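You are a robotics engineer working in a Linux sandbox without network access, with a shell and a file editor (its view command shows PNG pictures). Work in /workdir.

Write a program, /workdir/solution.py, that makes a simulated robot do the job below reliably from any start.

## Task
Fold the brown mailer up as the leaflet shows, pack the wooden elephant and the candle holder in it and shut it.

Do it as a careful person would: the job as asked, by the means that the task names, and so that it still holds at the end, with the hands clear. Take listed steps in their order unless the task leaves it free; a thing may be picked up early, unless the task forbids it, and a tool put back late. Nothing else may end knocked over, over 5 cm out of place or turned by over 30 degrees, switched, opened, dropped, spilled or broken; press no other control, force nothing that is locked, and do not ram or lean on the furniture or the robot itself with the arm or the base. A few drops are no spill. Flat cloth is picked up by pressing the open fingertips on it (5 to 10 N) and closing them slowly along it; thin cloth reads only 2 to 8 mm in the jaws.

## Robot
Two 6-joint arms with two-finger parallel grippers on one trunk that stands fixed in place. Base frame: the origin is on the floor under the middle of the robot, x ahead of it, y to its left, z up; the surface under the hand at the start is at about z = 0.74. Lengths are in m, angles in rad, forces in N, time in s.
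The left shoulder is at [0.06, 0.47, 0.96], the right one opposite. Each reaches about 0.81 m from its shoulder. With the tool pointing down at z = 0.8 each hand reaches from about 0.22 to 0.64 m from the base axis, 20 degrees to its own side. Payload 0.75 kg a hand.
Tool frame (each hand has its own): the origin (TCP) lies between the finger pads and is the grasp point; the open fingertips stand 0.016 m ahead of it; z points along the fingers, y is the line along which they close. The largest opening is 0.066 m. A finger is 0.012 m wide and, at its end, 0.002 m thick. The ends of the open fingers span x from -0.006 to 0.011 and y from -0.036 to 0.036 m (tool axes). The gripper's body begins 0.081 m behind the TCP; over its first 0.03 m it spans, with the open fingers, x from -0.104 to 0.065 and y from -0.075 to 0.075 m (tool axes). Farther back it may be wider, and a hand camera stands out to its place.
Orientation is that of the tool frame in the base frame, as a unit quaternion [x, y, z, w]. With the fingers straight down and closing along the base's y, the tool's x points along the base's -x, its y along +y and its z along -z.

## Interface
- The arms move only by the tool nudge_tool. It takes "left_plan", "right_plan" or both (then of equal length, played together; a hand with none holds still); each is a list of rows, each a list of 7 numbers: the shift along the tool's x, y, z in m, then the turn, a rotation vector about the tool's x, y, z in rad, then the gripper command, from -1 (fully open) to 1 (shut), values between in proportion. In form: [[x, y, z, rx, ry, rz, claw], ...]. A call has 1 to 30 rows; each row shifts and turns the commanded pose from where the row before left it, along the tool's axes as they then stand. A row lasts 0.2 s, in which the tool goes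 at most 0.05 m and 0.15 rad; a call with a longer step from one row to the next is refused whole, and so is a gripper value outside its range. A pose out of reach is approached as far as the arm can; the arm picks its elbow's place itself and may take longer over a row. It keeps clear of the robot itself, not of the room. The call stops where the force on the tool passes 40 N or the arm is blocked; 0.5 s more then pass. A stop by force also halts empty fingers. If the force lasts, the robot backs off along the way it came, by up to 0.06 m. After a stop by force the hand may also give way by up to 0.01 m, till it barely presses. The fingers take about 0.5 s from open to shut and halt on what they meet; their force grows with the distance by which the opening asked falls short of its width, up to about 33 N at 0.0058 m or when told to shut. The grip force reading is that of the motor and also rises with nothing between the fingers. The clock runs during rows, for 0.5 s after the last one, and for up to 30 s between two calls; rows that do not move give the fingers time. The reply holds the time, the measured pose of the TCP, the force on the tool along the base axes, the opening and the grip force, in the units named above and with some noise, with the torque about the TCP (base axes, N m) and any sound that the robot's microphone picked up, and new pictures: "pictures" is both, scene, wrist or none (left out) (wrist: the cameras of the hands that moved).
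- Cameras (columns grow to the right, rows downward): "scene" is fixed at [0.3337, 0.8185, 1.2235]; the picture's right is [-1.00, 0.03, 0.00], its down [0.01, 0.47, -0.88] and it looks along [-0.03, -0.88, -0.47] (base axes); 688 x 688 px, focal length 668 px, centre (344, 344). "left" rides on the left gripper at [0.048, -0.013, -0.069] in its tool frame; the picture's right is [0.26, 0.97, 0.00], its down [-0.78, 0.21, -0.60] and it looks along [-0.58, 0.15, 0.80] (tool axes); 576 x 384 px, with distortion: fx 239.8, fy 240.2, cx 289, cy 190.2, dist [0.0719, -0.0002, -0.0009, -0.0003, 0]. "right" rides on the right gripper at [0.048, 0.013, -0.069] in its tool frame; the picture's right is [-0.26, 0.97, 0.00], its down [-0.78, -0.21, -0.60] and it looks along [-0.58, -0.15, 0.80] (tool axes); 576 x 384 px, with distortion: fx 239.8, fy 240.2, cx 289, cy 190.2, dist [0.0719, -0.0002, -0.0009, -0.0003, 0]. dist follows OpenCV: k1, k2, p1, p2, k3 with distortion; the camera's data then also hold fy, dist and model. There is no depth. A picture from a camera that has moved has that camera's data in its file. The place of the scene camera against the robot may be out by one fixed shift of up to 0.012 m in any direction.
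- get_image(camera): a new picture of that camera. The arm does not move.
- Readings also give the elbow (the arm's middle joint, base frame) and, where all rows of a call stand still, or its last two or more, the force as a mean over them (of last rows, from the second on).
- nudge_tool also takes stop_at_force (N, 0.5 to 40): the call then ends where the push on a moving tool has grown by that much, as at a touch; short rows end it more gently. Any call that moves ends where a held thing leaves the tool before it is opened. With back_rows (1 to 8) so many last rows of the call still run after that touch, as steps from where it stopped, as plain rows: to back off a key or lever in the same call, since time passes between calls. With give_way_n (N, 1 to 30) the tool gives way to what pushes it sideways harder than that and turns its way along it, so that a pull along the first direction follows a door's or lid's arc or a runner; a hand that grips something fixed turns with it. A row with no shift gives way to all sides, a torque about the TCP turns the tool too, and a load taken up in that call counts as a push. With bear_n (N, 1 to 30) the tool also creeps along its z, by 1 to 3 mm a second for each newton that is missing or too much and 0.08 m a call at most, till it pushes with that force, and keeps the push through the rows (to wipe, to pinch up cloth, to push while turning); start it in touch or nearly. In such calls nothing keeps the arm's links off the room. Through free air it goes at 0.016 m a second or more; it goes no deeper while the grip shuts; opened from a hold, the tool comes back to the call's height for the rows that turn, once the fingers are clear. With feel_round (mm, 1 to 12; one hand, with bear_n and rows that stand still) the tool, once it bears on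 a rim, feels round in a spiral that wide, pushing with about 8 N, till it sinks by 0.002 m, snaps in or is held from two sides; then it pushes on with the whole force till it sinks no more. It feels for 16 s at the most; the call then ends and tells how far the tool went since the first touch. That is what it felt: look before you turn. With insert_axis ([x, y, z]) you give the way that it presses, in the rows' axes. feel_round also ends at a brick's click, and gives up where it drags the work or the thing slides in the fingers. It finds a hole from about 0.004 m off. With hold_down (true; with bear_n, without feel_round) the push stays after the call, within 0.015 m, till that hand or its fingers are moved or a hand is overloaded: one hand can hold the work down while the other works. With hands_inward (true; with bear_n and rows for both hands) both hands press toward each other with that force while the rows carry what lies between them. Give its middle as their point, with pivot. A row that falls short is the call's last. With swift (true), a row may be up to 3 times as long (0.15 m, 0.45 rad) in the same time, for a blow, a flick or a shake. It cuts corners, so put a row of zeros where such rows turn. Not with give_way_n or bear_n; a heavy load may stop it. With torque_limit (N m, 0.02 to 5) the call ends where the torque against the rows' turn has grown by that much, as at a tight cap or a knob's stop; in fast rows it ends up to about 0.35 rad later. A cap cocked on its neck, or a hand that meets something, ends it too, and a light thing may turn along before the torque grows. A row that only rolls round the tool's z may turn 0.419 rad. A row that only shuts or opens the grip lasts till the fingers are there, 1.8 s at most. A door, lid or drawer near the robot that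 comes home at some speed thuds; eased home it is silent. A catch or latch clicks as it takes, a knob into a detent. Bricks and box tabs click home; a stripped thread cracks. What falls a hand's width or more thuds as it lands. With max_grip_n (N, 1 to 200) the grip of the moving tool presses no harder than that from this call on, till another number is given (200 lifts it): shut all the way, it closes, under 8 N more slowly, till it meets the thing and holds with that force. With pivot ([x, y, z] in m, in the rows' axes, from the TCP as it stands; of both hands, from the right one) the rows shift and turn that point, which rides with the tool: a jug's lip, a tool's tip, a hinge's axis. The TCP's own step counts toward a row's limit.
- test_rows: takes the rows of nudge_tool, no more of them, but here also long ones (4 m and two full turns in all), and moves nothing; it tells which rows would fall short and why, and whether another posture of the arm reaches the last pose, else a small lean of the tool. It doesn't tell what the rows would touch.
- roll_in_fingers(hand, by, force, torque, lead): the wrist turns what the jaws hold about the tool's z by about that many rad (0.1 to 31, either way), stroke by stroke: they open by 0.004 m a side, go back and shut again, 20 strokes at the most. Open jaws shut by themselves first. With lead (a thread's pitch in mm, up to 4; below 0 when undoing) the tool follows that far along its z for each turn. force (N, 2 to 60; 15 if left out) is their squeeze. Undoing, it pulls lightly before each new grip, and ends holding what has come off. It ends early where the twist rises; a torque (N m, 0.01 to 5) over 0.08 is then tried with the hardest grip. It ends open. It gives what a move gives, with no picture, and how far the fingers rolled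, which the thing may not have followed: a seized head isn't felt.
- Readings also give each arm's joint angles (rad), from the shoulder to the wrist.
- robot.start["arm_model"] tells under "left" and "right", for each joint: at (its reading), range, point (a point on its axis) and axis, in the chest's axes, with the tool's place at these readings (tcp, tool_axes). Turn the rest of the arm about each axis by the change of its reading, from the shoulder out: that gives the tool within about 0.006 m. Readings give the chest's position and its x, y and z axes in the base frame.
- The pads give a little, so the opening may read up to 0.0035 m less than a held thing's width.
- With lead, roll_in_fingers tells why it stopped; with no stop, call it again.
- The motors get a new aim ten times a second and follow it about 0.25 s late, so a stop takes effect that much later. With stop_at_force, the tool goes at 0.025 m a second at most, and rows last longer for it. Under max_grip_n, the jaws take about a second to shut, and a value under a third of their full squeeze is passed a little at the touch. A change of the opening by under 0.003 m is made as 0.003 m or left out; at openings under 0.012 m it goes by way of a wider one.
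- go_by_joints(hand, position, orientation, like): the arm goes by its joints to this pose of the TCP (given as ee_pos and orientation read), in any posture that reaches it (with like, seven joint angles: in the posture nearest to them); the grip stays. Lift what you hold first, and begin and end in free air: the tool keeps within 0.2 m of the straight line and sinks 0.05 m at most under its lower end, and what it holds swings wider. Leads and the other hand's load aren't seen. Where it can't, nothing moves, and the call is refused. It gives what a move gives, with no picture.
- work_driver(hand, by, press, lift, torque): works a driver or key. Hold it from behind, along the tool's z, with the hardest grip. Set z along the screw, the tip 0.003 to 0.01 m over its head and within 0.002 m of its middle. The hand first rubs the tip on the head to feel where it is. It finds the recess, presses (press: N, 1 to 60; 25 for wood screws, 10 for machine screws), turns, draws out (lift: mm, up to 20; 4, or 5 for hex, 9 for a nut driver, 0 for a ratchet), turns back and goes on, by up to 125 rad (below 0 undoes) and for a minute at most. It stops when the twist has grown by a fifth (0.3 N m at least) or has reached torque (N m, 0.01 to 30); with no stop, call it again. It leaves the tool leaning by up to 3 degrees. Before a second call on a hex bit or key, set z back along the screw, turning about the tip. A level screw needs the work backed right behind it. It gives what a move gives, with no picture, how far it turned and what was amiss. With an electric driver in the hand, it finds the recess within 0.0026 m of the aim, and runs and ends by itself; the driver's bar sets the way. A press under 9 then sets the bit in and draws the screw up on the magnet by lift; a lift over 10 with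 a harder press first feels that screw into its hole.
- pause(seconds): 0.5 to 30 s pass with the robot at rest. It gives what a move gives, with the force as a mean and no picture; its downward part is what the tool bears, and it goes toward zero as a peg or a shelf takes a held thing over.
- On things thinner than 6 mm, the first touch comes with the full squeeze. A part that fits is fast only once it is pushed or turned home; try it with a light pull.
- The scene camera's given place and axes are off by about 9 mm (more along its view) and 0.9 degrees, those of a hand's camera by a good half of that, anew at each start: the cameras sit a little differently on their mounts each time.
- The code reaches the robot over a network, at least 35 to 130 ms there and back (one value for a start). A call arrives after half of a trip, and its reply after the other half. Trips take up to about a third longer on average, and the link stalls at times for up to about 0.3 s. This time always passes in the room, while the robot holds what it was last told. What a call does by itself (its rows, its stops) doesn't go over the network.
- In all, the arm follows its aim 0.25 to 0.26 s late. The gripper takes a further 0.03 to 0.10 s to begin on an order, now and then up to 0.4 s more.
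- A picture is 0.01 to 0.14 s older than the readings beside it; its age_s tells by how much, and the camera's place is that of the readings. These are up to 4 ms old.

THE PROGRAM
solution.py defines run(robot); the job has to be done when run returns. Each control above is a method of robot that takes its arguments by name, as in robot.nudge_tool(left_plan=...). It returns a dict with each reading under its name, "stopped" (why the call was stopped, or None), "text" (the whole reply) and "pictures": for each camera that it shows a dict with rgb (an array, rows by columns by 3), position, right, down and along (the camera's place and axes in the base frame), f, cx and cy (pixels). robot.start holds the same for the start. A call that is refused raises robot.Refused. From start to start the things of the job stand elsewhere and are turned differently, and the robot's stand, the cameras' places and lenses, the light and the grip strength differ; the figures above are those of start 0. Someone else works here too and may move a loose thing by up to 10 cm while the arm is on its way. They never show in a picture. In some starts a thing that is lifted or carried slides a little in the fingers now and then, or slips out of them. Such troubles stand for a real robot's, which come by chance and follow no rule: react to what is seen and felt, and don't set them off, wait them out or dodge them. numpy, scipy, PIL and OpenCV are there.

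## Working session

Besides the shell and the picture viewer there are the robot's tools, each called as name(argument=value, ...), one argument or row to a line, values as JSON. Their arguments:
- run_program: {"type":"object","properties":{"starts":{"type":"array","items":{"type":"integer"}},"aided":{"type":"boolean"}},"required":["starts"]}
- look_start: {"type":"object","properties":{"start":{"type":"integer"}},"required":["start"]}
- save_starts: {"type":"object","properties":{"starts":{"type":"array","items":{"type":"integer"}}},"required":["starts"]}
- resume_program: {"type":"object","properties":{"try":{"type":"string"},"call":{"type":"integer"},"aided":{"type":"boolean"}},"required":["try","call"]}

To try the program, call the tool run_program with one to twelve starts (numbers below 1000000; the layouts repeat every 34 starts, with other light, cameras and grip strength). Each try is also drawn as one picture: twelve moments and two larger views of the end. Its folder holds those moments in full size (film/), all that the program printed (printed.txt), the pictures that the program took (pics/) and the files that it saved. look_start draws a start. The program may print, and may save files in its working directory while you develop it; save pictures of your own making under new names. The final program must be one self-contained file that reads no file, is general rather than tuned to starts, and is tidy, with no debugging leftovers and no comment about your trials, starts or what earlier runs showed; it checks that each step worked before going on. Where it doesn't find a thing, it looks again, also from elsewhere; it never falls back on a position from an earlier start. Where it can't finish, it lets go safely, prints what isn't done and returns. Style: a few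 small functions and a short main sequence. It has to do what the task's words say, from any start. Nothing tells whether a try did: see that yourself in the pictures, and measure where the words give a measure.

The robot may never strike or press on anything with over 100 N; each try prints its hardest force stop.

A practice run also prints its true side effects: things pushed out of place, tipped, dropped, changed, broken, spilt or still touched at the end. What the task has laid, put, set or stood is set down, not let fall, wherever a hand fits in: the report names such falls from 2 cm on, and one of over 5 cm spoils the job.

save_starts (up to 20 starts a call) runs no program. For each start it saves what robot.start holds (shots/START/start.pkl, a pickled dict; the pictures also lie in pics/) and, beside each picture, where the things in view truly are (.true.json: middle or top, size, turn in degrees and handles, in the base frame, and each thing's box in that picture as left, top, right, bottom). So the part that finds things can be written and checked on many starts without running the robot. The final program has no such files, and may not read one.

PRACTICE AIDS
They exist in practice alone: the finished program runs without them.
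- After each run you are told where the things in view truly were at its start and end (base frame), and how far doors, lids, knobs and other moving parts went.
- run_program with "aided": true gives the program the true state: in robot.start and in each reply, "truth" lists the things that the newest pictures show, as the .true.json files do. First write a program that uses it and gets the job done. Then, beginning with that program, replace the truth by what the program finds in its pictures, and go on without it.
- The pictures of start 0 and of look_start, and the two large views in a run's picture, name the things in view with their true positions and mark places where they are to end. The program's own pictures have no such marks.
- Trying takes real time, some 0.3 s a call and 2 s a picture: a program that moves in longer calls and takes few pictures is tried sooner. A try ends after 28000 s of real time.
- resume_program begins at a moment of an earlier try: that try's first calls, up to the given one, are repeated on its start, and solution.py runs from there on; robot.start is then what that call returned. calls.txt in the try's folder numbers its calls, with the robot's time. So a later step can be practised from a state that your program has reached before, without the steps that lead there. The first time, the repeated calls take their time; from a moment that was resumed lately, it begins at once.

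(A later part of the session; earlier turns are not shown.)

```bash
cd /workdir; sed -n 1,250p dev/steps.py
```

```text
DOWN=np.array([0,0,-1.])
def pad(roll,gap=.066): return np.array([.002,-np.sign(roll)*gap/2,.016])
def shift(way,d): return (way[0]+np.array(d)/1000,*way[1:3])
def flip(s,at,az,tilt,roll=0): return (at[0],s*at[1],at[2]),lean(s*az,tilt,s*roll)
def press(g,h,u,v,az,tilt,roll=0,force=15,w=3,claw=1,off=(0,0)):
    R=lean(az,tilt,roll); P=lambda d,f=0:g.put(np.array([u,v,w+d])+np.array([*off,0])*max(0,d-8)/77,R,claw=claw,push=DOWN*f); g.exit=getattr(g,'exit',{}); g.exit[h]=[P(0),P(8),P(30),P(85)]
    travel(g,**{h:P(85)})
    g.go(**{h:[P(50),P(20),P(8),P(0),P(0,force),P(0,force)]},tag='press')
def braced(g,h,ways,share=.7,**kw):
    o=OTHER[h]; down=g.push[o]*UP
    return g.go(**{h:ways,o:[(*g.goal[o],None,down-share*np.array(w[3])*[1,1,0]) for w in ways]},**kw)
def unpress(g,h,up=85):
    g.go(**{h:g.exit[h]},tag='')
FOLDED=np.array([.55,-.3,1.95])
def park(g,*hands):
    for h in hands:
        if np.abs(g.qd[h][:3]-FOLDED).max()>.06: g.jump(h,np.r_[FOLDED,g.qd[h][3:]])
def travel(g,bend=True,**ways):
    L={}; park(g,*ways)
    for h,w in ways.items():
        q=posture(h,*w[:2],bend)
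        if q is None: raise RuntimeError('reach travel')
        g.jump(h,np.r_[FOLDED,q[3:]]); g.jump(h,q); L[h]=[(q,None,w[2])]
    g.go(**L)
def slide(g,to,u=30,v=75,tilt=12):
    W=lambda w,f=0:{h:g.put((u,v*SIDE[h],w),lean(-SIDE[h]*90,tilt),claw=1,push=DOWN*f) for h in HANDS}
    both=lambda L:{h:[x[h] for x in L] for h in HANDS}
    travel(g,**W(90))
    g.go(**both([W(20),W(8),W(3),W(3,10),W(3,10)]),tag='grab')
    b0=g.box.copy(); L=[]; n=int(np.ceil(max(np.linalg.norm((to-b0)[:2])/.008,abs(to-b0)[2]/.05)))
    for t in np.arange(1,n+1)/n: g.box=b0+(to-b0)*t; L.append(W(3,10))
    g.go(**both(L),tag='slide')
    g.go(**both([W(3),W(9),W(90)]),tag='off')
def crack(g,h,hinge,out,r0,roll,top=45,name=None,force=10,lift=1.5,tilt=8,gap=66):
    """lift a flat flap by its edge with the pad of one finger, far enough for it to stay a little raised"""
    az=np.degrees(np.arctan2(-out[1],-out[0])); o=np.array([*out,0.]); c=np.array([*hinge,0.]); R=lean(az,tilt,roll)
    P=lambda r,w,f=(0,0,0):g.put(c+o*r+UP*w,R,pad(roll,gap/1000),1-gap/33,f)
    travel(g,**{h:P(r0+15,70)})
    braced(g,h,[P(r0+10,20),P(r0+10,8),P(r0+10,0),P(r0+6,-1,DOWN*2),P(r0+2,-1,DOWN*2),P(r0-1,-1,DOWN*2-o*2),P(r0-1,-1,DOWN*3-o*force/2),P(r0-1,-1,DOWN*3-o*force)],tag='edge')
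    def arc(a):
        co,si=np.cos(rad(a)),np.sin(rad(a)); r=np.interp(a,[15,50],[r0-1,r0-3])
        return P(r*co,r*si,-np.interp(a,[20,45],[force,force*.7])*(o*co+UP*si)+lift*min(a/25,1)*(UP*co-o*si))
    braced(g,h,[arc(a) for a in np.r_[np.arange(0,24,1.5),np.linspace(25,top,(top-22)//3)]],tag='crack',fold={name:top})
    braced(g,h,[P(r0+12,r0*np.sin(rad(top))),P(r0+15,80)],tag='cracked',fold={name:top*.45})
def astride(g,a,v,tilt,n=0,r=121):
    Q=ry(-rad(a)); return g.put([59,0,0]+Q@[r,v,n],Q@lean(-90,tilt,-90),pad(-90),-1)
def back_wall(g):
    press(g,'right',185,-50,90,35)
    crack(g,'left',(190,82),(0,1),51,-90,name='lw')
    unpress(g,'right'); locate(g)
    press(g,'right',-28,-40,180,2,force=17)
    P=lambda *a,**k:astride(g,*a,**k)
    travel(g,-1,left=P(0,160,60,80))
    g.go(left=[P(0,160,60,50),P(0,150,60,12),P(0,148,60,1),P(0,135,60,0),P(0,120,60,0),P(0,105,60,2),P(1,92,60,1)],tag='under',fold=dict(lw=26))
    tilt=lambda a:np.interp(a,[0,10,30,50,90],[60,68,88,100,110]); arc=lambda a:P(a,70,tilt(a))
    g.go(left=[P(a,92,tilt(a)) for a in(3,6,10,15,20,30,40,48)],tag='raise',fold=dict(B=42))
    g.go(left=[P(a,92,tilt(a)) for a in(35,20,12)]+[arc(12)],tag='deep',fold=dict(B=17))
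    g.go(left=[arc(a) for a in(20,30,40,50,60,70,80,90,97)],tag='raise',fold=dict(B=90,lid=7))
    wait(g,5)
    g.go(left=[arc(a) for a in(85,70,55,45)]+[P(45,210,95)],tag='back',fold=dict(B=50,lid=0))
    unpress(g,'right'); park(g,'left')
def back_over(g):
    a0=see(g,'B',50)
    press(g,'right',0,-148,90,42,claw=-1,force=18)
    arc=lambda a,v=72,n=0:astride(g,a,v,np.interp(a,[20,50,90,145],[72,90,110,130]),n,r=np.interp(a,[50,150],[135,115]))
    travel(g,-1,left=arc(a0,190,-18))
    g.go(left=[arc(a0,72,-18),*[arc(a) for a in range(60,101,10)]],tag='up',fold=dict(B=95,lid=5))
    g.go(left=[arc(a) for a in range(110,151,10)],tag='over',fold=dict(B=145,lid=8),pictures='scene')
    wait(g,10)
    g.go(left=[arc(a) for a in(135,120,105,90,75)],tag='back',fold=dict(B=85,lid=0))
    g.go(left=arc(75,210),tag='out',pictures='scene')
    unpress(g,'right'); park(g,'left','right')
def front_wall(g):
    press(g,'right',-19,-80,96,41,19,force=20,off=(0,-60))
    crack(g,'left',(-59,-64),(-1,0),61,90,name='F',lift=2,force=14,tilt=14,gap=46)
    park(g,'left'); unpress(g,'right'); locate(g)
def front_over(g):
    a0=see(g,'F',18)
    press(g,'right',22,-165,90,42,claw=-1,force=17)
    def arc(a,out=0,up=0,f=0):
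        d=rad(max(0,63-a)); r,n=61-10*np.cos(d),10*np.sin(d); co,si=np.cos(rad(a)),np.sin(rad(a))
        return g.put((-59-r*co-n*si-out,-36,r*si-n*co+up),lean(0,np.interp(a,[45,148],[22,33]),90),pad(90),-1,f*np.array([si,0,co]))
    travel(g,left=arc(a0,14,70))
    braced(g,'left',[arc(a0,14,15),arc(a0,14),arc(a0,4),*[arc(a,f=min(4,(a-a0)/8)) for a in range(int(a0)+2,101,6)]],tag='up',fold=dict(F=95))
    braced(g,'left',[arc(a,f=5) for a in range(108,149,8)],tag='over',fold=dict(F=145),pictures='scene')
    wait(g,10)
    braced(g,'left',[arc(a) for a in(135,120,105,90,75)]+[arc(75,0,70)],tag='back',fold=dict(F=85))
    park(g,'left'); unpress(g,'right'); park(g,'right')
def thing(g,name):
    if getattr(g,'dry',0): return {'wooden elephant':(np.array([.392,.263]),-159),'candle holder':(np.array([.349,-.339]),0)}[name]
    g.r=dict(g.r,**g.robot.get_image(camera='scene')); g.n+=1; t=truth(g.r)[name]; return np.array(t['centre'][:2])+[.0074,0],t['yaw']
def pick(g,h,xy,az,z=.003):
    R=lean(az,0); P=lambda dz,c:(np.r_[xy,TABLE+z+dz]-R@[.002,0,.016],R,c)
    travel(g,**{h:P(.09,-1)}); g.go(**{h:[P(.02,-1),P(0,-1)]},tag='down'); g.go(**{h:P(0,1)},hold=5,max_grip_n=15,tag='grip'); g.go(**{h:P(.1,1)},tag='lift')
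def place(g,h,xy,az,z=.003,gap=-1):
    R=lean(az,0); P=lambda dz,c:(np.r_[xy,TABLE+z+dz]-R@[.002,0,.016],R,c)
    g.go(**{h:[P(.1,1),P(.015,1),P(0,1)]},tag='lower'); g.go(**{h:P(0,gap)},hold=4,max_grip_n=200); g.go(**{h:P(.1,gap)},tag='placed')
def clear_items(g):
    xy,yaw=thing(g,'wooden elephant'); az=(yaw+90)%180-90; pick(g,'left',xy,az); place(g,'left',(.27,.45),az); park(g,'left')
    xy,yaw=thing(g,'candle holder'); pick(g,'right',xy,20); place(g,'right',(.27,-.45),20); park(g,'right')
def see(g,k,guess):
    if getattr(g,'dry',0): return guess
    if np.isnan(ang(g,k)): g.r=dict(g.r,**g.robot.get_image(camera='scene')); g.n+=1
    a=ang(g,k); return guess if np.isnan(a) else a
def locate(g):
    if not getattr(g,'dry',0): relocate(g)
def on_panel(fold,k,u,v,n=0):
    R,t=placed(fold)[k]; return R@[u,v,n]+t
def ear_way(g,s,wall,fold,a,az,tilt,roll,r=38,h=24,n=4):
    e=-1 if wall=='F' else 1; k='lr'[s<0]+wall.lower()+'e'
    return g.put(on_panel(dict(fold,**{k:a}),k,e*(59+h),s*(90+r),-n),lean(s*az,tilt,s*roll),claw=1)
def hold_base(g,s):
    press(g,'right' if s>0 else 'left',-22,-32*s,65*s,10,-29*s,force=17,off=(0,-20*s))
def ears(g,s):
    h='left' if s>0 else 'right'
    for wall,az in(('B',(-104,-61)),('F',(-93,-102))):
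        fo=dict(g.fold,**{wall:see(g,wall,82)}); k='lr'[s<0]+wall.lower()+'e'
        P=lambda a,**kw:ear_way(g,s,wall,fo,a,np.interp(a,[0,155],az),52,90,**kw)
        if wall=='B': travel(g,-1,**{h:shift(P(-20,r=90),(0,0,60))})
        g.go(**{h:[shift(P(-20,r=90),(0,0,60)),P(-20,r=50),P(-20),P(0)]},tag='at '+k)
        g.go(**{h:[P(a) for a in range(10,101,10)]},tag='in',fold={k:95})
        g.go(**{h:[P(a) for a in range(110,161,10)]},tag='over',fold={k:155},pictures='scene')
        wait(g,6)
        g.go(**{h:[P(a) for a in(140,120,100,85,70)]+[shift(P(70),rz(g.box[2])@(0,s*70,60))]},tag='back',fold={k:88})
    park(g,h)
def jaws(g,s,u,outer,inner,side=0):
    """the two finger tips at (v, w) places in the plane across the side wall"""
    o,i=np.array(outer,float),np.array(inner,float); d=i-o; gap=min(66,np.linalg.norm(d)); tilt=np.degrees(np.arctan2(d[1],-d[0]))
    return tipway(g,s,u,o,tilt,gap,side)
def tipway(g,s,u,o,tilt,gap=66,side=0):
    return g.put((u,s*o[0],o[1]),lean(-90*s,tilt,-90*s)@ry(rad(-side)),pad(-90*s,gap/1000),1-gap/33)
def raise_way(g,s,a,u=0,side=0):
    r=np.interp(a,[0,90],[77,72]); co,si=np.cos(rad(a)),np.sin(rad(a))
    return tipway(g,s,u,(93.3+r*co+1*si,2+r*si),np.interp(a,[0,60],[57,76]),66,side)
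ROLL=[((97,40),(75,96)),((97,40),(60,90)),((97,38),(51,74)),((96,32),(49,56)),((96,26),(54,42)),((96,22),(63,30)),((96,22),(73,24)),((96,24),(84,24))]
def hold_side(g,s):
    press(g,'right' if s>0 else 'left',-12,-45*s,90*s,13,-72*s,force=17,off=(0,0))
def nudge_walls(g,s):
    h='left' if s>0 else 'right'
    for wall,e,az in(('B',1,-115),('F',-1,-80)):
        P=lambda a:g.put(on_panel({wall:a},wall,e*(59+42),s*80,-5),lean(s*az,55,s*90),claw=1)
        away=rz(g.box[2])@(0,s*70,50)
        if wall=='B': travel(g,-1,**{h:shift(P(45),away)})
        g.go(**{h:[shift(P(45),away),P(45),P(70),P(80),P(92)]},tag='wall',fold={wall:88}); g.go(**{h:[P(70),shift(P(70),away)]},tag='off',fold={wall:83})
    park(g,h)
def side_wall(g,s):
    h='left' if s>0 else 'right'; k=h[0]
    crack(g,h,(0,161.1*s),(0,s),59.4,-90*s,top=70,name=k+'i',force=12)
    g.go(**{h:[tipway(g,s,0,(245,60),57),tipway(g,s,0,(240,12),57),tipway(g,s,0,(230,1),57),tipway(g,s,0,(200,1),57),tipway(g,s,0,(180,1),57),raise_way(g,s,0)]},tag='under',fold={k+'i':32})
    for A in((4,8,12,20,30,45),(60,70,80,90)): g.go(**{h:[raise_way(g,s,a) for a in A]},tag='raise',fold={k+'o':A[-1]},pictures='scene')
    g.mark('p7')
def roll(g,s):
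    h='left' if s>0 else 'right'; k=h[0]
    g.go(**{h:[raise_way(g,s,a) for a in(75,60,48)]+[tipway(g,s,0,(185,57),76)]},tag='back',fold={k+'o':50},pictures='scene')
    g.go(**{h:[jaws(g,s,-8,(185,40),(163,96)),jaws(g,s,-8,(160,40),(138,96))]},tag='again',pictures='scene')
    for i,(x,ph) in enumerate(zip(ROLL,(40,55,82,100,120,140,160,180))):
        g.go(**{h:jaws(g,s,-8,*x,27*np.interp(i,[1.6,4.7],[0,1]))},step=.01,turn=.06,tag='roll',fold={k+'o':90,k+'i':min(ph,90),k+'t':max(0,ph-90)},pictures='both' if i in(3,5,7) else 'scene')
    g.go(**{h:(*g.goal[h],1)},hold=5,tag='pinch',pictures='scene'); g.mark('p8')
    for f in(5,10,15,20): g.go(**{h:(*g.goal[h],1,DOWN*f)},hold=2,tag='down',pictures='scene')
    g.go(**{h:(*g.goal[h],1)})
    g.go(**{h:(*g.goal[h],.3)},hold=3,tag='open',pictures='scene'); g.go(**{h:shift((*g.goal[h],.3),(0,0,90))},tag='out',pictures='scene')
def pushed(g,way,f): return (*way[:3],rz(g.box[2])@np.array(f,float))
def roll2(g,s):
    h='left' if s>0 else 'right'; k=h[0]; o=OTHER[h]
    g.go(**{h:[raise_way(g,s,a) for a in(75,60,48)]+[tipway(g,s,0,(185,57),76)]},tag='back',fold={k+'o':50})
    g.go(**{h:[jaws(g,s,6,(185,40),(163,96)),jaws(g,s,6,(160,40),(138,96))]},tag='again')
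    g.go(**{h:[jaws(g,s,6,(97,40),(75,96))]},step=.01,tag='roll',fold={k+'o':90})
    g.go(**{h:[jaws(g,s,6,*x) for x in(((97,40),(60,90)),((97,36),(53,74)),((96,26),(56,60)))]},step=.01,turn=.06,tag='roll',fold={k+'i':100},pictures='scene')
    W=jaws(g,s,6,(96,24),(78,62))
    g.go(**{h:[pushed(g,jaws(g,s,6,(96,25),(66,59)),(0,0,-4)),pushed(g,W,(0,0,-10))]},step=.01,turn=.06,tag='clamp',fold={k+'i':110},pictures='scene'); g.mark('p8')
    P=lambda v,w,t=29,f=(0,0,0):pushed(g,g.put((-18,s*v,w),lean(74*s,t,-121*s),claw=1),f)
    g.go(**{o:[g.exit[o][0],g.exit[o][1],P(-10,60,25),P(45,72,30)]},tag='above')
    for v,w,ph in((50,48,120),(60,34,138),(72,22,162),(83,15,180)): g.go(**{o:P(v,w)},step=.006,tag='tuck',fold={k+'i':90,k+'t':ph-90},pictures='scene')
    g.go(**{o:P(83,15,f=(0,5*s,0))},hold=2,tag='home',pictures='scene')
    for f in(15,20,25): g.go(**{h:pushed(g,W,(0,0,-f))},hold=3,tag='press',pictures='scene')
    g.go(**{o:[P(83,15),P(50,40)]},tag='off',pictures='scene')
    g.go(**{h:[W,shift(W,(0,0,12)),shift(W,(0,s*70,30))]},tag='off',pictures='scene')
def side2(g,s):
    h='left' if s>0 else 'right'; k=h[0]; o=OTHER[h]
    G=lambda w,c,u=-60,f=0:g.put((u,-62*s,w),lean(90*s,8,180),claw=c,push=DOWN*f)
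    travel(g,**{o:G(110,-.7,-72)}); travel(g,**{h:tipway(g,s,-10,(250,60),57)})
    g.go(**{o:[G(70,-.7,-72),G(30,-.7,-72)]},tag='astride'); g.go(**{o:G(30,1,-62)},hold=4,tag='grip'); g.go(**{o:G(55,1)},tag='lift',pictures='scene')
    g.go(**{h:[tipway(g,s,-10,(245,12),57),tipway(g,s,-10,(235,1),57),tipway(g,s,-10,(215,1),57),tipway(g,s,-10,(195,1),57)]},tag='under',pictures='scene')
    g.go(**{o:[G(30,1),G(30,1,f=8)]},step=.008,tag='down',fold={k+'o':8},pictures='scene'); g.mark('p7')
    def arc(a): return tipway(g,s,-10,(93.3+102*np.cos(rad(a))+2*np.sin(rad(a)),1+102*np.sin(rad(a))),np.interp(a,[0,50],[57,70]))
    for A in((4,8,12,20,30,45),(60,70,80,90)): g.go(**{h:[arc(a) for a in A]},tag='raise',fold={k+'o':A[-1]},pictures='scene')
    for ph in(15,30,50,75,100): g.go(**{h:tipway(g,s,-10,(94-42*np.sin(rad(ph)),64+42*np.cos(rad(ph))),np.interp(ph,[0,100],[70,50]))},step=.008,tag='bend',fold={k+'t':ph},pictures='scene')
    g.go(**{h:[tipway(g,s,-10,(70,100),60),tipway(g,s,-10,(120,110),65),tipway(g,s,-10,(185,80),70)]},tag='back',fold={k+'t':55,k+'o':50},pictures='scene'); g.mark('p8')
def roll3(g,s):
    h='left' if s>0 else 'right'; k=h[0]
    g.go(**{h:[jaws(g,s,-8,(185,40),(163,96)),jaws(g,s,-8,(160,40),(138,96))]},tag='again',pictures='scene')
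    for i,(x,ph) in enumerate(zip(ROLL,(55,60,82,100,120,140,160,180))):
        g.go(**{h:jaws(g,s,-8,*x,27*np.interp(i,[1.6,4.7],[0,1]))},step=.01,turn=.06,tag='roll',fold={k+'o':90,k+'t':min(ph,90),k+'i':max(0,ph-90)},pictures='scene')
    g.go(**{h:(*g.goal[h],1)},hold=5,tag='pinch',pictures='scene')
    g.go(**{h:(*g.goal[h],.3)},hold=3,tag='open',pictures='scene'); g.go(**{h:shift((*g.goal[h],.3),(0,0,90))},tag='out',pictures='scene')
def G_front(g,s,w,c,u=-60,f=0): return g.put((u,-62*s,w),lean(90*s,8,180),claw=c,push=DOWN*f)
def right_back(g):
    arc=lambda a,v=72,n=0:astride(g,a,v,np.interp(a,[20,50,90,145],[72,90,110,130]),n,r=np.interp(a,[50,150],[135,115]))
    travel(g,-1,left=arc(65,190,-10))
    g.go(left=[arc(65,72,-10),*[arc(a) for a in(70,80,90,96)]],tag='up',fold=dict(B=92,lid=5)); wait(g,3)
    g.go(left=[arc(a) for a in(85,75)]+[arc(75,210)],tag='back',fold=dict(B=83,lid=0),pictures='scene'); park(g,'left')
def side2(g,s):
    h='left' if s>0 else 'right'; k=h[0]; o=OTHER[h]
    G=lambda *a,**k:G_front(g,s,*a,**k)
    travel(g,**{o:G(110,-.7,-72)})
    g.go(**{o:[G(70,-.7,-72),G(30,-.7,-72)]},tag='astride'); g.go(**{o:G(30,1,-62)},hold=4,tag='grip',fold=dict(F=90)); g.go(**{o:G(30,1,f=8)})
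    right_back(g)
    travel(g,**{h:tipway(g,s,-10,(250,60),57)})
    g.go(**{o:G(55,1)},tag='lift',pictures='scene')
    g.go(**{h:[tipway(g,s,-10,(245,12),57),tipway(g,s,-10,(235,1),57),tipway(g,s,-10,(215,1),57),tipway(g,s,-10,(195,1),57)]},tag='under')
    g.go(**{o:[G(30,1),G(30,1,f=8)]},step=.008,tag='down',fold={k+'o':8},pictures='scene'); g.mark('p7')
    def arc(a): return tipway(g,s,-10,(93.3+102*np.cos(rad(a))+2*np.sin(rad(a)),1+102*np.sin(rad(a))),np.interp(a,[0,50],[57,70]))
    for A in((4,8,12,20,30,45,60,70,80,90),): g.go(**{h:[arc(a) for a in A]},tag='raise',fold={k+'o':A[-1]},pictures='scene')
    for ph in(30,50,70,85,100,115): g.go(**{h:tipway(g,s,-10,(94-42*np.sin(rad(ph)),66+42*np.cos(rad(ph))),np.interp(ph,[0,115],[70,40]),66,np.interp(ph,[40,110],[0,20]))},step=.008,tag='bend',fold={k+'t':ph},pictures='scene')
    g.go(**{h:[tipway(g,s,-10,(70,100),60),tipway(g,s,-10,(120,110),65),tipway(g,s,-10,(185,80),70)]},tag='back',fold={k+'t':55,k+'o':50},pictures='scene'); g.mark('p8')
def behind(g,a,v=66,n=4):
    I=lambda *x:np.interp(a,[45,90,150],x)
    return g.put(on_panel({'B':a},'B',59+I(115,95,58),v,-n),lean(I(-105,-128,-130),I(80,80,45),I(-22,0,-35)),claw=1)
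def back_hard(g,top=170):
    a0=see(g,'B',45)
    press(g,'right',-10,-155,90,42,claw=-1,force=18)
    travel(g,-1,left=behind(g,a0,190,20))
    g.go(left=[behind(g,a0,66,20),*[behind(g,a) for a in range(50,131,10)]],tag='up',fold=dict(B=128,lid=2),pictures='scene')
    g.go(left=[behind(g,a) for a in range(140,top+1,10)],tag='over',fold=dict(B=150),pictures='scene')
    wait(g,6)
    g.go(left=[behind(g,a) for a in(150,135,120,105,90,75)],tag='back',fold=dict(B=88,lid=0))
    g.go(left=behind(g,75,190),tag='out',pictures='scene')
    park(g,'left'); unpress(g,'right'); park(g,'right')
def front_up(g):
    press(g,'right',-18,-16,99,11,-82,force=17,off=(0,-20))
    crack(g,'left',(-88,90),(0,1),54,-90,name='lfe',top=50,force=7)
    def E(a,v=103,w=2,gap=44):
        Q=ry(rad(a)); return g.put([-59,0,1.5]+Q@[-38,v,w],Q@lean(-90,47,-90)@ry(rad(-a*.3)),pad(-90,gap/1000),1-gap/33)
    travel(g,-1,left=E(0,170,70))
    g.go(left=[E(0,165,12),E(0,155,1),E(0,125,1),E(0,110,5)],tag='under',fold=dict(lfe=30))
    g.go(left=[E(0,101,9,gap) for gap in(44,36,28,20,12,4,0)],hold=3,tag='pinch',pictures='scene')
    g.go(left=[E(a,101,9,0) for a in range(4,41,4)],tag='crack',fold=dict(F=40),pictures='scene')
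    wait(g,2)
    g.go(left=[E(a,101,9,0) for a in(35,28,22)]+[E(20,103,6,20),E(20,150,35,30)],tag='back',fold=dict(F=20,lfe=22),pictures='scene')
    def P(a,v=78,dw=0):
        I=lambda *x:np.interp(a,[10,60],x)
        return g.put((-59-46*np.cos(rad(a))-6*np.sin(rad(a)),v,1+46*np.sin(rad(a))+dw),lean(I(-90,-63),I(57,60),I(-90,-71)),pad(-90),-1)
    g.go(left=[P(0,165,20),P(0,150,2),P(0,105,2),P(0,90,2),P(0,78,2)],tag='under',pictures='scene')
    g.go(left=[P(a) for a in(10,18,25,35,45)],tag='raise',fold=dict(F=45),pictures='scene')
    g.go(left=[P(a) for a in range(55,106,10)],tag='raise',fold=dict(F=100),pictures='scene')
    wait(g,4)
    g.go(left=[P(a) for a in(90,70,55,45)]+[P(45,170,30)],tag='back',fold=dict(F=60,lfe=20),pictures='scene')
    park(g,'left'); unpress(g,'right'); park(g,'right')
def G_front(g,s,w=30,c=1,u=-59,f=0): return g.put((u,-60*s,w),lean(90*s,8,180),claw=c,push=DOWN*f)
def hold_front(g,s,to=None):
```

```bash
cd /workdir; sed -n 251,486p dev/steps.py
```

```text
    o='right' if s>0 else 'left'; a=see(g,'F',55); u=-59-32/np.tan(rad(a)); G=lambda *a,**k:G_front(g,s,*a,**k)
    travel(g,**{o:G(110,-1,u)})
    g.go(**{o:[G(70,-1,u),G(30,-1,u)]},tag='astride'); g.go(**{o:G(36,.8,-60)},step=.005,hold=2); g.go(**{o:[G(30,.7),G(30,.7),G(30,.7),G(30,1)]},hold=3,tag='grip',fold=dict(F=90))
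    if to is not None: g.box=np.array(to,float)
    g.go(**{o:[G(),G(),G(f=10)]},step=.01,tag='hold',pictures='scene')
def let_front(g,s):
    o='right' if s>0 else 'left'; G=lambda *a,**k:G_front(g,s,*a,**k)
    g.go(**{o:[G(),G(30,0,-66),G(30,-1,-72),G(30,-1,-72),G(110,-1,-72)]},tag='let',fold=dict(F=60),pictures='scene'); park(g,o)
def ears(g,s):
    h='left' if s>0 else 'right'
    for wall,az in(('B',(-104,-61)),('F',(-93,-102))):
        k='lr'[s<0]+wall.lower()+'e'; fo=dict(g.fold,**{wall:see(g,wall,86)}); a0=min(0,see(g,k,-26))-20
        P=lambda a,**kw:ear_way(g,s,wall,fo,a,np.interp(a,[0,155],az),52,90,**kw)
        if wall=='B': travel(g,-1,**{h:shift(P(a0,r=90),(0,0,60))})
        g.go(**{h:[shift(P(a0,r=90),(0,0,60)),P(a0,r=50),P(a0),P(0)]},tag='at '+k)
        g.go(**{h:[P(a) for a in range(10,101,10)]},tag='in',fold={k:95})
        g.go(**{h:[P(a) for a in np.linspace(110,160 if wall=='B' else 143,5)]},tag='over',fold={k:155},pictures='scene')
        wait(g,5)
        g.go(**{h:[P(a) for a in(140,120,100,85,70)]+[shift(P(70),rz(g.box[2])@(0,s*70,60))]},tag='back',fold={k:88},pictures='scene')
    park(g,h)
def right_back(g,s):
    h='left' if s>0 else 'right'
    def P(a,v=66,n=4): return g.put(on_panel({'B':a},'B',59+95,v*s,-n),lean(-128*s,80,0),claw=1)
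    travel(g,-1,**{h:P(70,190,15)})
    g.go(**{h:[P(70,66,15),P(75),P(85),P(95)]},tag='up',fold=dict(B=92)); wait(g,1)
    g.go(**{h:[P(85),P(78),P(78,190)]},tag='back',fold=dict(B=88),pictures='scene'); park(g,h)
def outer_wall(g,s):
    h='left' if s>0 else 'right'; k=h[0]; o=OTHER[h]; G=lambda *a,**k:G_front(g,s,*a,**k)
    travel(g,**{h:tipway(g,s,-10,(250,60),57)})
    g.go(**{o:G(55)},tag='lift',pictures='scene')
    g.go(**{h:[tipway(g,s,-10,(245,12),57),tipway(g,s,-10,(235,1),57),tipway(g,s,-10,(215,1),57),tipway(g,s,-10,(195,1),57)]},tag='under')
    g.go(**{o:[G(),G(f=10)]},step=.008,tag='down',fold={k+'o':8},pictures='scene')
    def arc(a): return tipway(g,s,-10,(93.3+102*np.cos(rad(a))+2*np.sin(rad(a)),1+102*np.sin(rad(a))),np.interp(a,[0,50],[57,70]))
    g.go(**{h:[arc(a) for a in(4,8,12,20,30,45,60,70,80,90)]},tag='raise',fold={k+'o':90},pictures='scene')
    for ph in(30,50,70,85,100): g.go(**{h:tipway(g,s,-10,(94-42*np.sin(rad(ph)),66+42*np.cos(rad(ph))),np.interp(ph,[0,115],[70,40]),66,np.interp(ph,[40,110],[0,20]))},step=.008,tag='bend',fold={k+'t':ph},pictures='scene')
    g.go(**{h:[tipway(g,s,-10,(70,100),60),tipway(g,s,-10,(120,110),65),tipway(g,s,-10,(185,80),70)]},tag='back',fold={k+'t':55,k+'o':50},pictures='scene')
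EAR={'B':(-1,(-112,-60),(45,55),(150,91),28),'F':(1,(-68,-103),(50,51),(-27,-119),22)}
def ears(g,s):
    h='left' if s>0 else 'right'
    for wall in'BF':
        k='lr'[s<0]+wall.lower()+'e'; fo=dict(g.fold,**{wall:see(g,wall,88)}); a0=min(0,see(g,k,-26*(wall=='B')))-19; bend,*O,hh=EAR[wall]
        P=lambda a,**kw:ear_way(g,s,wall,fo,a,*[np.interp(a,[-45 if wall=='B' else -18,158],o) for o in O],h=hh,**kw)
        travel(g,bend,**{h:shift(P(a0,r=80),(0,0,60))})
        g.go(**{h:[P(a0,r=50),P(a0),P(0)]},tag='at '+k)
        g.go(**{h:[P(a) for a in range(10,101,10)]},tag='in',fold={k:95})
        g.go(**{h:[P(a) for a in np.linspace(110,160 if wall=='B' else 143,5)]},tag='over',fold={k:155},pictures='scene')
        wait(g,5)
        g.go(**{h:[P(a) for a in(140,120,100,85,70)]+[shift(P(70),rz(g.box[2])@(0,s*70,60))]},tag='back',fold={k:88},pictures='scene')
    park(g,h)
def right_back(g,s):
    h='left' if s>0 else 'right'
    def arc(a,v=72,n=0):
        Q=ry(-rad(a)); return g.put([59,0,0]+Q@[121,v*s,n],Q@lean(-90*s,np.interp(a,[50,90],[90,110]),-90*s),pad(-90*s),-1)
    travel(g,-1,**{h:arc(68,190,-10)})
    g.go(**{h:[arc(68,72,-10),*[arc(a) for a in(75,85,98)]]},tag='up',fold=dict(B=92,lid=5)); wait(g,1)
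    g.go(**{h:[arc(a) for a in(85,78)]+[arc(78,210)]},tag='back',fold=dict(B=88,lid=0),pictures='scene'); park(g,h)
def right_back(g,s):
    h='left' if s>0 else 'right'
    def arc(a,v=72,n=0,gap=66):
        Q=ry(-rad(a)); return g.put([59,0,0]+Q@[121,v*s,n],Q@lean(-90*s,np.interp(a,[50,90],[90,112]),-90*s),pad(-90*s,gap/1000),1-gap/33)
    travel(g,-1,**{h:arc(68,190,-10)})
    g.go(**{h:[arc(68,72,-10),*[arc(a) for a in(75,85,96)]]},tag='up',fold=dict(B=92,lid=5))
    g.go(**{h:[arc(96,86,-2,gap) for gap in(66,50,35,20,8,0)]},hold=8,tag='flatten',fold={h[0]+'w':-20},pictures='scene')
    g.go(**{h:[arc(92,86,-2,20),arc(88,86,-2,50),arc(84,86,-6,66),arc(84,210,-30)]},tag='back',fold={'B':88,'lid':0,h[0]+'w':0},pictures='scene'); park(g,h)
ROLL=[((97,40),(75,96)),((97,40),(60,90)),((97,38),(50,72)),((97,30),(45,52)),((96,22),(47,35)),((96,16),(56,23)),((96,13),(65,16)),((96,12),(72,12))]
def roll3(g,s):
    h='left' if s>0 else 'right'; k=h[0]
    g.go(**{h:[jaws(g,s,-8,(185,40),(163,96)),jaws(g,s,-8,(160,40),(138,96))]},tag='again')
    for i,(x,ph) in enumerate(zip(ROLL,(55,60,82,105,125,143,155,165))):
        g.go(**{h:jaws(g,s,-8,*x,27*np.interp(i,[1.6,4.7],[0,1]))},step=.01,turn=.06,tag='roll',fold={k+'o':90,k+'t':min(ph,90),k+'i':max(0,ph-90)},pictures='scene' if i>3 else 'none')
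    W=jaws(g,s,-8,(95,12),(84,12),27)
    g.go(**{h:W},hold=3,tag='close',fold={k+'i':90},pictures='scene')
    g.go(**{h:(*W[:2],1)},hold=5,tag='pinch',pictures='both')
    g.go(**{h:pushed(g,(*W[:2],1),(0,8*s,0))},hold=5,tag='push',pictures='scene')
    g.go(**{h:[(*W[:2],1),(*W[:2],.3)]},hold=3,tag='open',pictures='scene'); g.go(**{h:shift((*g.goal[h],.3),(0,0,100))},tag='out',pictures='scene')
ROLL=[((97,40),(75,96)),((97,40),(60,90)),((97,38),(50,72)),((97,30),(43,52)),((96,18),(44,32)),((96,10),(52,18)),((96,6),(60,9)),((96,5),(68,5))]
def roll3(g,s):
    h='left' if s>0 else 'right'; k=h[0]
    g.go(**{h:[jaws(g,s,-8,(185,40),(163,96)),jaws(g,s,-8,(160,40),(138,96))]},tag='again')
    for i,(x,ph) in enumerate(zip(ROLL,(55,60,82,105,125,143,155,165))):
        g.go(**{h:jaws(g,s,-8,*x,27*np.interp(i,[1.6,4.7],[0,1]))},step=.01,turn=.06,tag='roll',fold={k+'o':90,k+'t':min(ph,90),k+'i':max(0,ph-90)},pictures='scene' if i>3 else 'none')
    W=jaws(g,s,-8,(95,5),(84,5),27)
    g.go(**{h:pushed(g,W,(0,0,-5))},hold=3,tag='close',fold={k+'i':90},pictures='scene')
    g.go(**{h:pushed(g,(*W[:2],1),(0,0,-5))},hold=5,tag='pinch',pictures='both')
    g.go(**{h:pushed(g,(*W[:2],1),(0,8*s,-5))},hold=5,tag='push',pictures='scene')
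    g.go(**{h:[(*W[:2],1),(*W[:2],.3)]},hold=3,tag='open',pictures='scene'); g.go(**{h:shift((*g.goal[h],.3),(0,0,100))},tag='out',pictures='scene')
def tipway(g,s,u,o,tilt,gap=66,side=0):
    return g.put((u,s*o[0],o[1]),lean(-90*s,tilt,90*s)@ry(rad(side)),pad(90*s,gap/1000),1-gap/33)
def outer_wall(g,s):
    h='left' if s>0 else 'right'; k=h[0]; o=OTHER[h]; G=lambda *a,**k:G_front(g,s,*a,**k); U=-14
    travel(g,BEND_,**{h:tipway(g,s,U,(250,60),57)})
    g.go(**{o:G(55)},tag='lift',pictures='scene')
    g.go(**{h:[tipway(g,s,U,(245,12),57),tipway(g,s,U,(235,1),57),tipway(g,s,U,(215,1),57),tipway(g,s,U,(195,1),57)]},tag='under')
    g.go(**{o:[G(),G(f=10)]},step=.008,tag='down',fold={k+'o':8})
    def arc(a): return tipway(g,s,U,(93.3+102*np.cos(rad(a))+2*np.sin(rad(a)),1+102*np.sin(rad(a))),np.interp(a,[0,50],[57,70]))
    g.go(**{h:[arc(a) for a in(4,8,12,20,30,45,60,70,80,90)]},tag='raise',fold={k+'o':90},pictures='scene')
    for ph in(30,50,70,88): g.go(**{h:tipway(g,s,U,(94-42*np.sin(rad(ph)),66+42*np.cos(rad(ph))),np.interp(ph,[0,115],[70,40]),66,np.interp(ph,[40,110],[0,SD]))},step=.008,tag='bend',fold={k+'t':ph},pictures='scene' if ph>80 else 'none')
    g.go(**{h:[tipway(g,s,U,(70,100),60),tipway(g,s,U,(120,110),65),tipway(g,s,U,(185,80),70)]},tag='back',fold={k+'t':55,k+'o':50},pictures='scene')
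def roll3(g,s):
    h='left' if s>0 else 'right'; k=h[0]; U=-14
    g.go(**{h:[jaws(g,s,U,(185,40),(163,96)),jaws(g,s,U,(160,40),(138,96))]},tag='again')
    for i,(x,ph) in enumerate(zip(ROLL,(55,60,82,105,125,143,155,165))):
        g.go(**{h:jaws(g,s,U,*x,SD*np.interp(i,[1.6,4.7],[0,1]))},step=.01,turn=.06,tag='roll',fold={k+'o':90,k+'t':min(ph,90),k+'i':max(0,ph-90)},pictures='scene' if i>3 else 'none')
    W=jaws(g,s,U,(95,5),(84,5),SD)
    g.go(**{h:W},hold=3,tag='close',fold={k+'i':90},pictures='scene')
    g.go(**{h:(*W[:2],1)},hold=5,tag='pinch',pictures='both')
    g.go(**{h:pushed(g,(*W[:2],1),(0,8*s,0))},hold=5,tag='push',pictures='scene')
    g.go(**{h:[(*W[:2],1),(*W[:2],.3)]},hold=3,tag='open',pictures='scene'); g.go(**{h:shift((*g.goal[h],.3),(0,0,100))},tag='out',pictures='scene')
def tipway(g,s,u,o,tilt,gap=66,side=0):
    return g.put((u,s*o[0],o[1]),lean(-90*s,tilt,-90*s)@ry(rad(-side)),pad(-90*s,gap/1000),1-gap/33)
def outer_wall(g,s):
    h='left' if s>0 else 'right'; k=h[0]; o=OTHER[h]; G=lambda *a,**k:G_front(g,s,*a,**k); U=-10
    travel(g,**{h:tipway(g,s,U,(250,60),57)})
    g.go(**{o:G(55)},tag='lift',pictures='scene')
    g.go(**{h:[tipway(g,s,U,(245,12),57),tipway(g,s,U,(235,1),57),tipway(g,s,U,(215,1),57),tipway(g,s,U,(195,1),57)]},tag='under')
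    g.go(**{o:[G(),G(f=10)]},step=.008,tag='down',fold={k+'o':8})
    def arc(a): return tipway(g,s,U,(93.3+102*np.cos(rad(a))+2*np.sin(rad(a)),1+102*np.sin(rad(a))),np.interp(a,[0,50],[57,70]))
    g.go(**{h:[arc(a) for a in(4,8,12,20,30,45,60,70,80,90)]},tag='raise',fold={k+'o':90},pictures='scene')
    for ph in(30,50,70,86): g.go(**{h:tipway(g,s,U,(94-42*np.sin(rad(ph)),66+42*np.cos(rad(ph))),np.interp(ph,[0,115],[70,40]),66,np.interp(ph,[40,110],[0,20]))},step=.008,tag='bend',fold={k+'t':ph},pictures='scene' if ph>80 else 'none')
    g.go(**{h:[tipway(g,s,U,(70,100),60),tipway(g,s,U,(120,110),65),tipway(g,s,U,(185,80),70)]},tag='back',fold={k+'t':55,k+'o':50},pictures='scene')
ROLL=[((97,40),(75,96)),((97,40),(60,90)),((97,38),(50,72)),((97,30),(43,52)),((96,18),(44,32)),((96,11),(52,18)),((96,8),(60,10)),((96,7),(68,7))]
def roll3(g,s):
    h='left' if s>0 else 'right'; k=h[0]; U=-10
    g.go(**{h:[jaws(g,s,U,(185,40),(163,96)),jaws(g,s,U,(160,40),(138,96))]},tag='again')
    for i,(x,ph) in enumerate(zip(ROLL,(55,60,82,105,125,143,155,165))):
        g.go(**{h:jaws(g,s,np.interp(i,[3,6],[U,7]),*x,28*np.interp(i,[1.4,4.2],[0,1]))},step=.01,turn=.06,tag='roll',fold={k+'o':90,k+'t':min(ph,90),k+'i':max(0,ph-90)},pictures='scene' if i>3 else 'none')
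    W=jaws(g,s,7,(95,7),(84,7),28)
    g.go(**{h:W},hold=3,tag='close',fold={k+'i':90},pictures='scene')
    g.go(**{h:(*W[:2],1)},hold=5,tag='pinch',pictures='scene')
    g.go(**{h:pushed(g,(*W[:2],1),(0,8*s,0))},hold=5,tag='push',pictures='scene')
    g.go(**{h:[(*W[:2],1),(*W[:2],.3)]},hold=3,tag='open',pictures='scene'); g.go(**{h:shift((*g.goal[h],.3),rz(g.box[2])@(-50,0,100))},tag='out',pictures='scene')
    park(g,h)
def fine(g,s):
    if getattr(g,'dry',0): return
    k='lr'[s<0]; a=np.array([ang(g,k+x) for x in'oti']); c=rad(np.cumsum(a)); L=np.array([61,6.8,62])
    say('    ',a,'tab v %.1f w %.1f'%(93.3+L@np.cos(c),1.5+L@np.sin(c)),'F',ang(g,'F'),'B',ang(g,'B'),ang(g,k+'fe'),ang(g,k+'be'))
def roll4(g,s):
    h='left' if s>0 else 'right'; k=h[0]; U=-10
    g.go(**{h:[jaws(g,s,U,(185,40),(163,96)),jaws(g,s,U,(160,40),(138,96))]},tag='again')
    g.go(**{h:[jaws(g,s,np.interp(i,[3,6],[U,7]),*x,28*np.interp(i,[1.4,4.2],[0,1])) for i,x in enumerate(ROLL[:-1])]},step=.01,turn=.06,tag='roll',fold={k+'o':90,k+'t':90,k+'i':60},pictures='scene'); fine(g,s)
def outer_wall(g,s):
    h='left' if s>0 else 'right'; k=h[0]; o=OTHER[h]; G=lambda *a,**k:G_front(g,s,*a,**k); U=-10
    travel(g,**{h:tipway(g,s,U,(250,60),57)})
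    for _ in range(3):
        g.go(**{o:G(52)},tag='lift',pictures='scene')
        if getattr(g,'dry',0) or truth(g.r)['brown mailer']['centre'][2]>.7495: break
        g.go(**{o:[G(42),G(42,0),G(42,0),G(42,0)]},tag='retry',pictures='scene'); locate(g); g.go(**{o:[G(30,0),G(30,0),G(30,1)]},hold=5)
    g.go(**{h:[tipway(g,s,U,(245,14),57),tipway(g,s,U,(235,5),57),tipway(g,s,U,(215,4),57),tipway(g,s,U,(195,4),57)]},tag='under')
    g.go(**{o:[G(),G(f=10)]},step=.008,tag='down',fold={k+'o':8})
    def arc(a): return tipway(g,s,U,(93.3+102*np.cos(rad(a))+2*np.sin(rad(a)),1+102*np.sin(rad(a))),np.interp(a,[0,50],[57,70]))
    g.go(**{h:[arc(a) for a in(4,8,12,20,30,45,60,70,80,90)]},tag='raise',fold={k+'o':90},pictures='scene')
    g.go(**{h:[tipway(g,s,U,(94-38*np.sin(rad(ph)),66+38*np.cos(rad(ph))),np.interp(ph,[0,115],[70,40]),66,np.interp(ph,[40,110],[0,20])) for ph in(30,50,70,85,100)]},step=.008,tag='bend',fold={k+'t':98},pictures='scene')
    wait(g,4)
    g.go(**{h:[tipway(g,s,U,(70,100),60),tipway(g,s,U,(120,110),65),tipway(g,s,U,(185,80),70)]},tag='back',fold={k+'t':55,k+'o':50},pictures='scene')
def roll3(g,s):
    h='left' if s>0 else 'right'; k=h[0]
    roll4(g,s)
    g.go(**{h:[pushed(g,jaws(g,s,7,(96,8),(v,8),28),(0,s*(v-60)*.3,0)) for v in(68,74,80)]},step=.005,tag='close',fold={k+'i':90},pictures='scene'); fine(g,s)
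    W=jaws(g,s,7,(95,8),(84,8),28)
    g.go(**{h:(*W[:2],1)},hold=5,tag='pinch',pictures='scene'); fine(g,s)
    g.go(**{h:(*W[:2],.3)},hold=3,tag='open',pictures='scene'); fine(g,s)
    P=lambda w,f=0,c=1:pushed(g,g.put((0,90*s,w),lean(-90*s,0,-90*s)@ry(rad(-28)),claw=c),(0,0,-f))
    g.go(**{h:[shift((*W[:2],.3),rz(g.box[2])@(-35,0,72)),P(82,c=.3),P(82),P(82),P(82),P(70)]},tag='above',pictures='scene'); fine(g,s)
    g.go(**{h:[P(65,5),P(65,10),P(65,15)]},hold=2,tag='press',pictures='scene'); fine(g,s)
    g.go(**{h:[P(65),P(110)]},tag='off'); park(g,h)
def hold_front(g,s,to=None):
    o='right' if s>0 else 'left'; a=see(g,'F',55); u=-59-32/np.tan(rad(a)); G=lambda *a,**k:G_front(g,s,*a,**k)
    travel(g,**{o:G(110,-1,u)})
    g.go(**{o:[G(70,-1,u),G(30,-1,u)]},tag='astride'); g.go(**{o:G(30,1,-60)},step=.005,hold=5,tag='grip',fold=dict(F=90))
    if to is not None: g.box=np.array(to,float)
    g.go(**{o:[G(),G(),G(f=10)]},step=.01,tag='hold',pictures='scene')
def ears(g,s):
    h='left' if s>0 else 'right'
    for wall in'BF':
        k='lr'[s<0]+wall.lower()+'e'; w0=see(g,wall,88); a0=min(0,see(g,k,-26*(wall=='B')))-19; bend,*O,hh=EAR[wall]
        P=lambda a,**kw:ear_way(g,s,wall,dict(g.fold,**{wall:w0-(wall=='B')*np.interp(a,[95,150],[0,15])}),a,*[np.interp(a,[-45 if wall=='B' else -18,158],o) for o in O],h=hh,**kw)
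        travel(g,bend,**{h:shift(P(a0,r=80),(0,0,60))})
        g.go(**{h:[P(a0,r=50),P(a0),P(0)]},tag='at '+k)
        g.go(**{h:[P(a) for a in range(10,101,10)]},tag='in',fold={k:95})
        g.go(**{h:[P(a) for a in np.linspace(110,165 if wall=='B' else 145,5)]},tag='over',fold={k:155},pictures='scene')
        wait(g,5)
        g.go(**{h:[P(a) for a in(140,120,100,85,70)]+[shift(P(70),rz(g.box[2])@(0,s*70,60))]},tag='back',fold={k:88},pictures='scene')
    park(g,h)
def roll3(g,s):
    h='left' if s>0 else 'right'; k=h[0]
    roll4(g,s)
    g.go(**{h:[pushed(g,jaws(g,s,7,(96,10),(v,10),28),(0,s*(v-60)*.3,0)) for v in(68,74,80)]},step=.005,tag='close',fold={k+'i':90})
    W=jaws(g,s,7,(95,10),(84,10),28)
    g.go(**{h:(*W[:2],1)},hold=5,tag='pinch',pictures='scene'); fine(g,s)
    g.go(**{h:(*W[:2],1)},hold=5,tag='light',max_grip_n=7,pictures='scene'); fine(g,s)
    g.go(**{h:[pushed(g,shift((*W[:2],1),(0,0,-d)),(0,0,-2*d)) for d in(1,2,3,4)]},hold=3,tag='drag',pictures='scene'); fine(g,s)
    g.go(**{h:(*W[:2],.3)},hold=3,tag='open',max_grip_n=200,pictures='scene'); fine(g,s)
    P=lambda w,f=0,c=1:pushed(g,g.put((0,90*s,w),lean(-90*s,68,-90*s),(.002,9.5*s/1000,-.003),claw=c),(0,0,-f))
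    g.go(**{h:[shift((*W[:2],.3),rz(g.box[2])@(-35,0,72)),P(95),P(72)]},tag='above',pictures='scene'); fine(g,s)
    g.go(**{h:[P(65,5),P(65,10),P(65,15)]},hold=2,tag='press',pictures='scene'); fine(g,s)
    g.go(**{h:[P(65),P(110)]},tag='off'); park(g,h)
def pack(g):
    for name,h,v in(('candle holder','right',-29),('wooden elephant','left',35)):
        xy,yaw=thing(g,name); s=SIDE[h]
        if getattr(g,'dry',0): xy=np.array([.272,.45*s])
        az=(yaw+90)%180+90 if s>0 else 180; R=lean(az,10,180)
        P=lambda dz,c:(np.r_[xy,TABLE+.004+dz]-R@[.002,0,.016],R,c)
        travel(g,**{h:P(.09,-1)}); g.go(**{h:[P(.02,-1),P(0,-1)]},tag='down'); g.go(**{h:P(0,1)},hold=5,max_grip_n=15,tag='grip'); g.go(**{h:P(.12,1)},tag='lift')
        c=1-(g.r[h+'_grip_width']*1000+8)/33 if not getattr(g,'dry',0) else -.7
        Q=lambda w,c=1,u=0:g.put((u,v,w),lean(0,10,180),claw=c)
        g.go(**{h:g.put((-25,s*220,125),lean(0,10,180))},joint=True); g.go(**{h:[Q(110,u=-15),Q(70,u=-5),Q(20),Q(7)]},tag='lower',pictures='scene')
        g.go(**{h:Q(7,c)},hold=4,max_grip_n=200); g.go(**{h:[Q(60,c,-8),Q(120,c,-25)]},tag='placed',pictures='scene'); park(g,h); locate(g)
def tuck_way(g,s,a,beta=55,r=14,v=45,claw=1,back=0,up=1):
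    Q,t=placed(dict(g.fold,B=90,lid=0,tk=a))['tk']; z=-np.array([np.cos(rad(beta)),s*np.sin(rad(beta)),0])
    return g.put(Q@([234.6+r,s*v,0]-z*back)+t,Q@frame(z,(0,0,up*s)),claw=claw)
def tuck(g,s,top=120,**kw):
    h='left' if s>0 else 'right'; P=lambda a,**k:tuck_way(g,s,a,**kw,**k)
    travel(g,BT,**{h:P(0,claw=-.3,back=70)})
    g.go(**{h:[P(0,claw=-.3,back=20),P(0,claw=-.3)]},tag='astride'); g.go(**{h:P(0)},hold=4,tag='pinch',pictures='scene')
    for A in((10,20,30,45,60),(75,90,105,top)): g.go(**{h:[P(a) for a in A]},tag='fold',fold=dict(tk=A[-1]),pictures='scene')
    wait(g,2)
    g.go(**{h:[P(a) for a in(105,90,70)]+[P(66,claw=.2),P(66,claw=.2),P(66,claw=.2,back=70)]},tag='back',fold=dict(tk=66),pictures='scene'); park(g,h)
def wing_way(g,s,a,r=28,ss=33,az=-90,tilt=78,out=0):
    k='lr'[s<0]+'w'; p=on_panel(dict(B=90,lid=0,**{k:a}),k,120+ss,s*(82+r),-2.5); gap=np.interp(a,[30,70],[0,1])*max(0,60.5-p[0])
    return g.put(p+[0,s*out,0],lean(az*s,tilt,0),(.002,-s*gap/2000,.016),1-gap/33)
def wing(g,s,top=160):
    h='left' if s>0 else 'right'; k=h[0]+'w'; P=lambda a,**k:wing_way(g,s,a,**k)
    travel(g,BW,**{h:P(-35,out=70)})
    g.go(**{h:[P(-35),P(0)]},tag='at',pictures='scene')
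    for A in((10,20,30,45),(60,75,90,105),(120,135,150,top)): g.go(**{h:[P(a) for a in A]},step=.006,tag='fold',fold={k:A[-1]},pictures='scene')
    wait(g,5)
    g.go(**{h:[P(a) for a in(140,120,100,80)]+[P(80,out=70)]},tag='back',fold={k:90},pictures='scene'); park(g,h)
def hold_tray(g,s,v,to=None):
    o='right' if s>0 else 'left'; G=lambda w=20,c=1,f=0:g.put((-59,-v*s,w),lean(90*s,8,180),claw=c,push=DOWN*f)
    travel(g,**{o:G(110,.2)})
    g.go(**{o:[G(70,.2),G(20,.2)]},tag='astride'); g.go(**{o:G()},hold=4,tag='grip')
    if to is not None: g.box=np.array(to,float)
    g.go(**{o:[G(),G(),G(f=10)]},step=.01,tag='hold',pictures='scene'); g.held=v
def let_tray(g,s):
    o='right' if s>0 else 'left'; G=lambda w=20,c=1,f=0:g.put((-59,-g.held*s,w),lean(90*s,8,180),claw=c,push=DOWN*f)
    g.go(**{o:[G(),G(20,.3),G(20,.3),G(20,.3),G(70,.3),shift(G(110,.3),(-30,0,0))]},tag='let',pictures='scene'); park(g,o)
```

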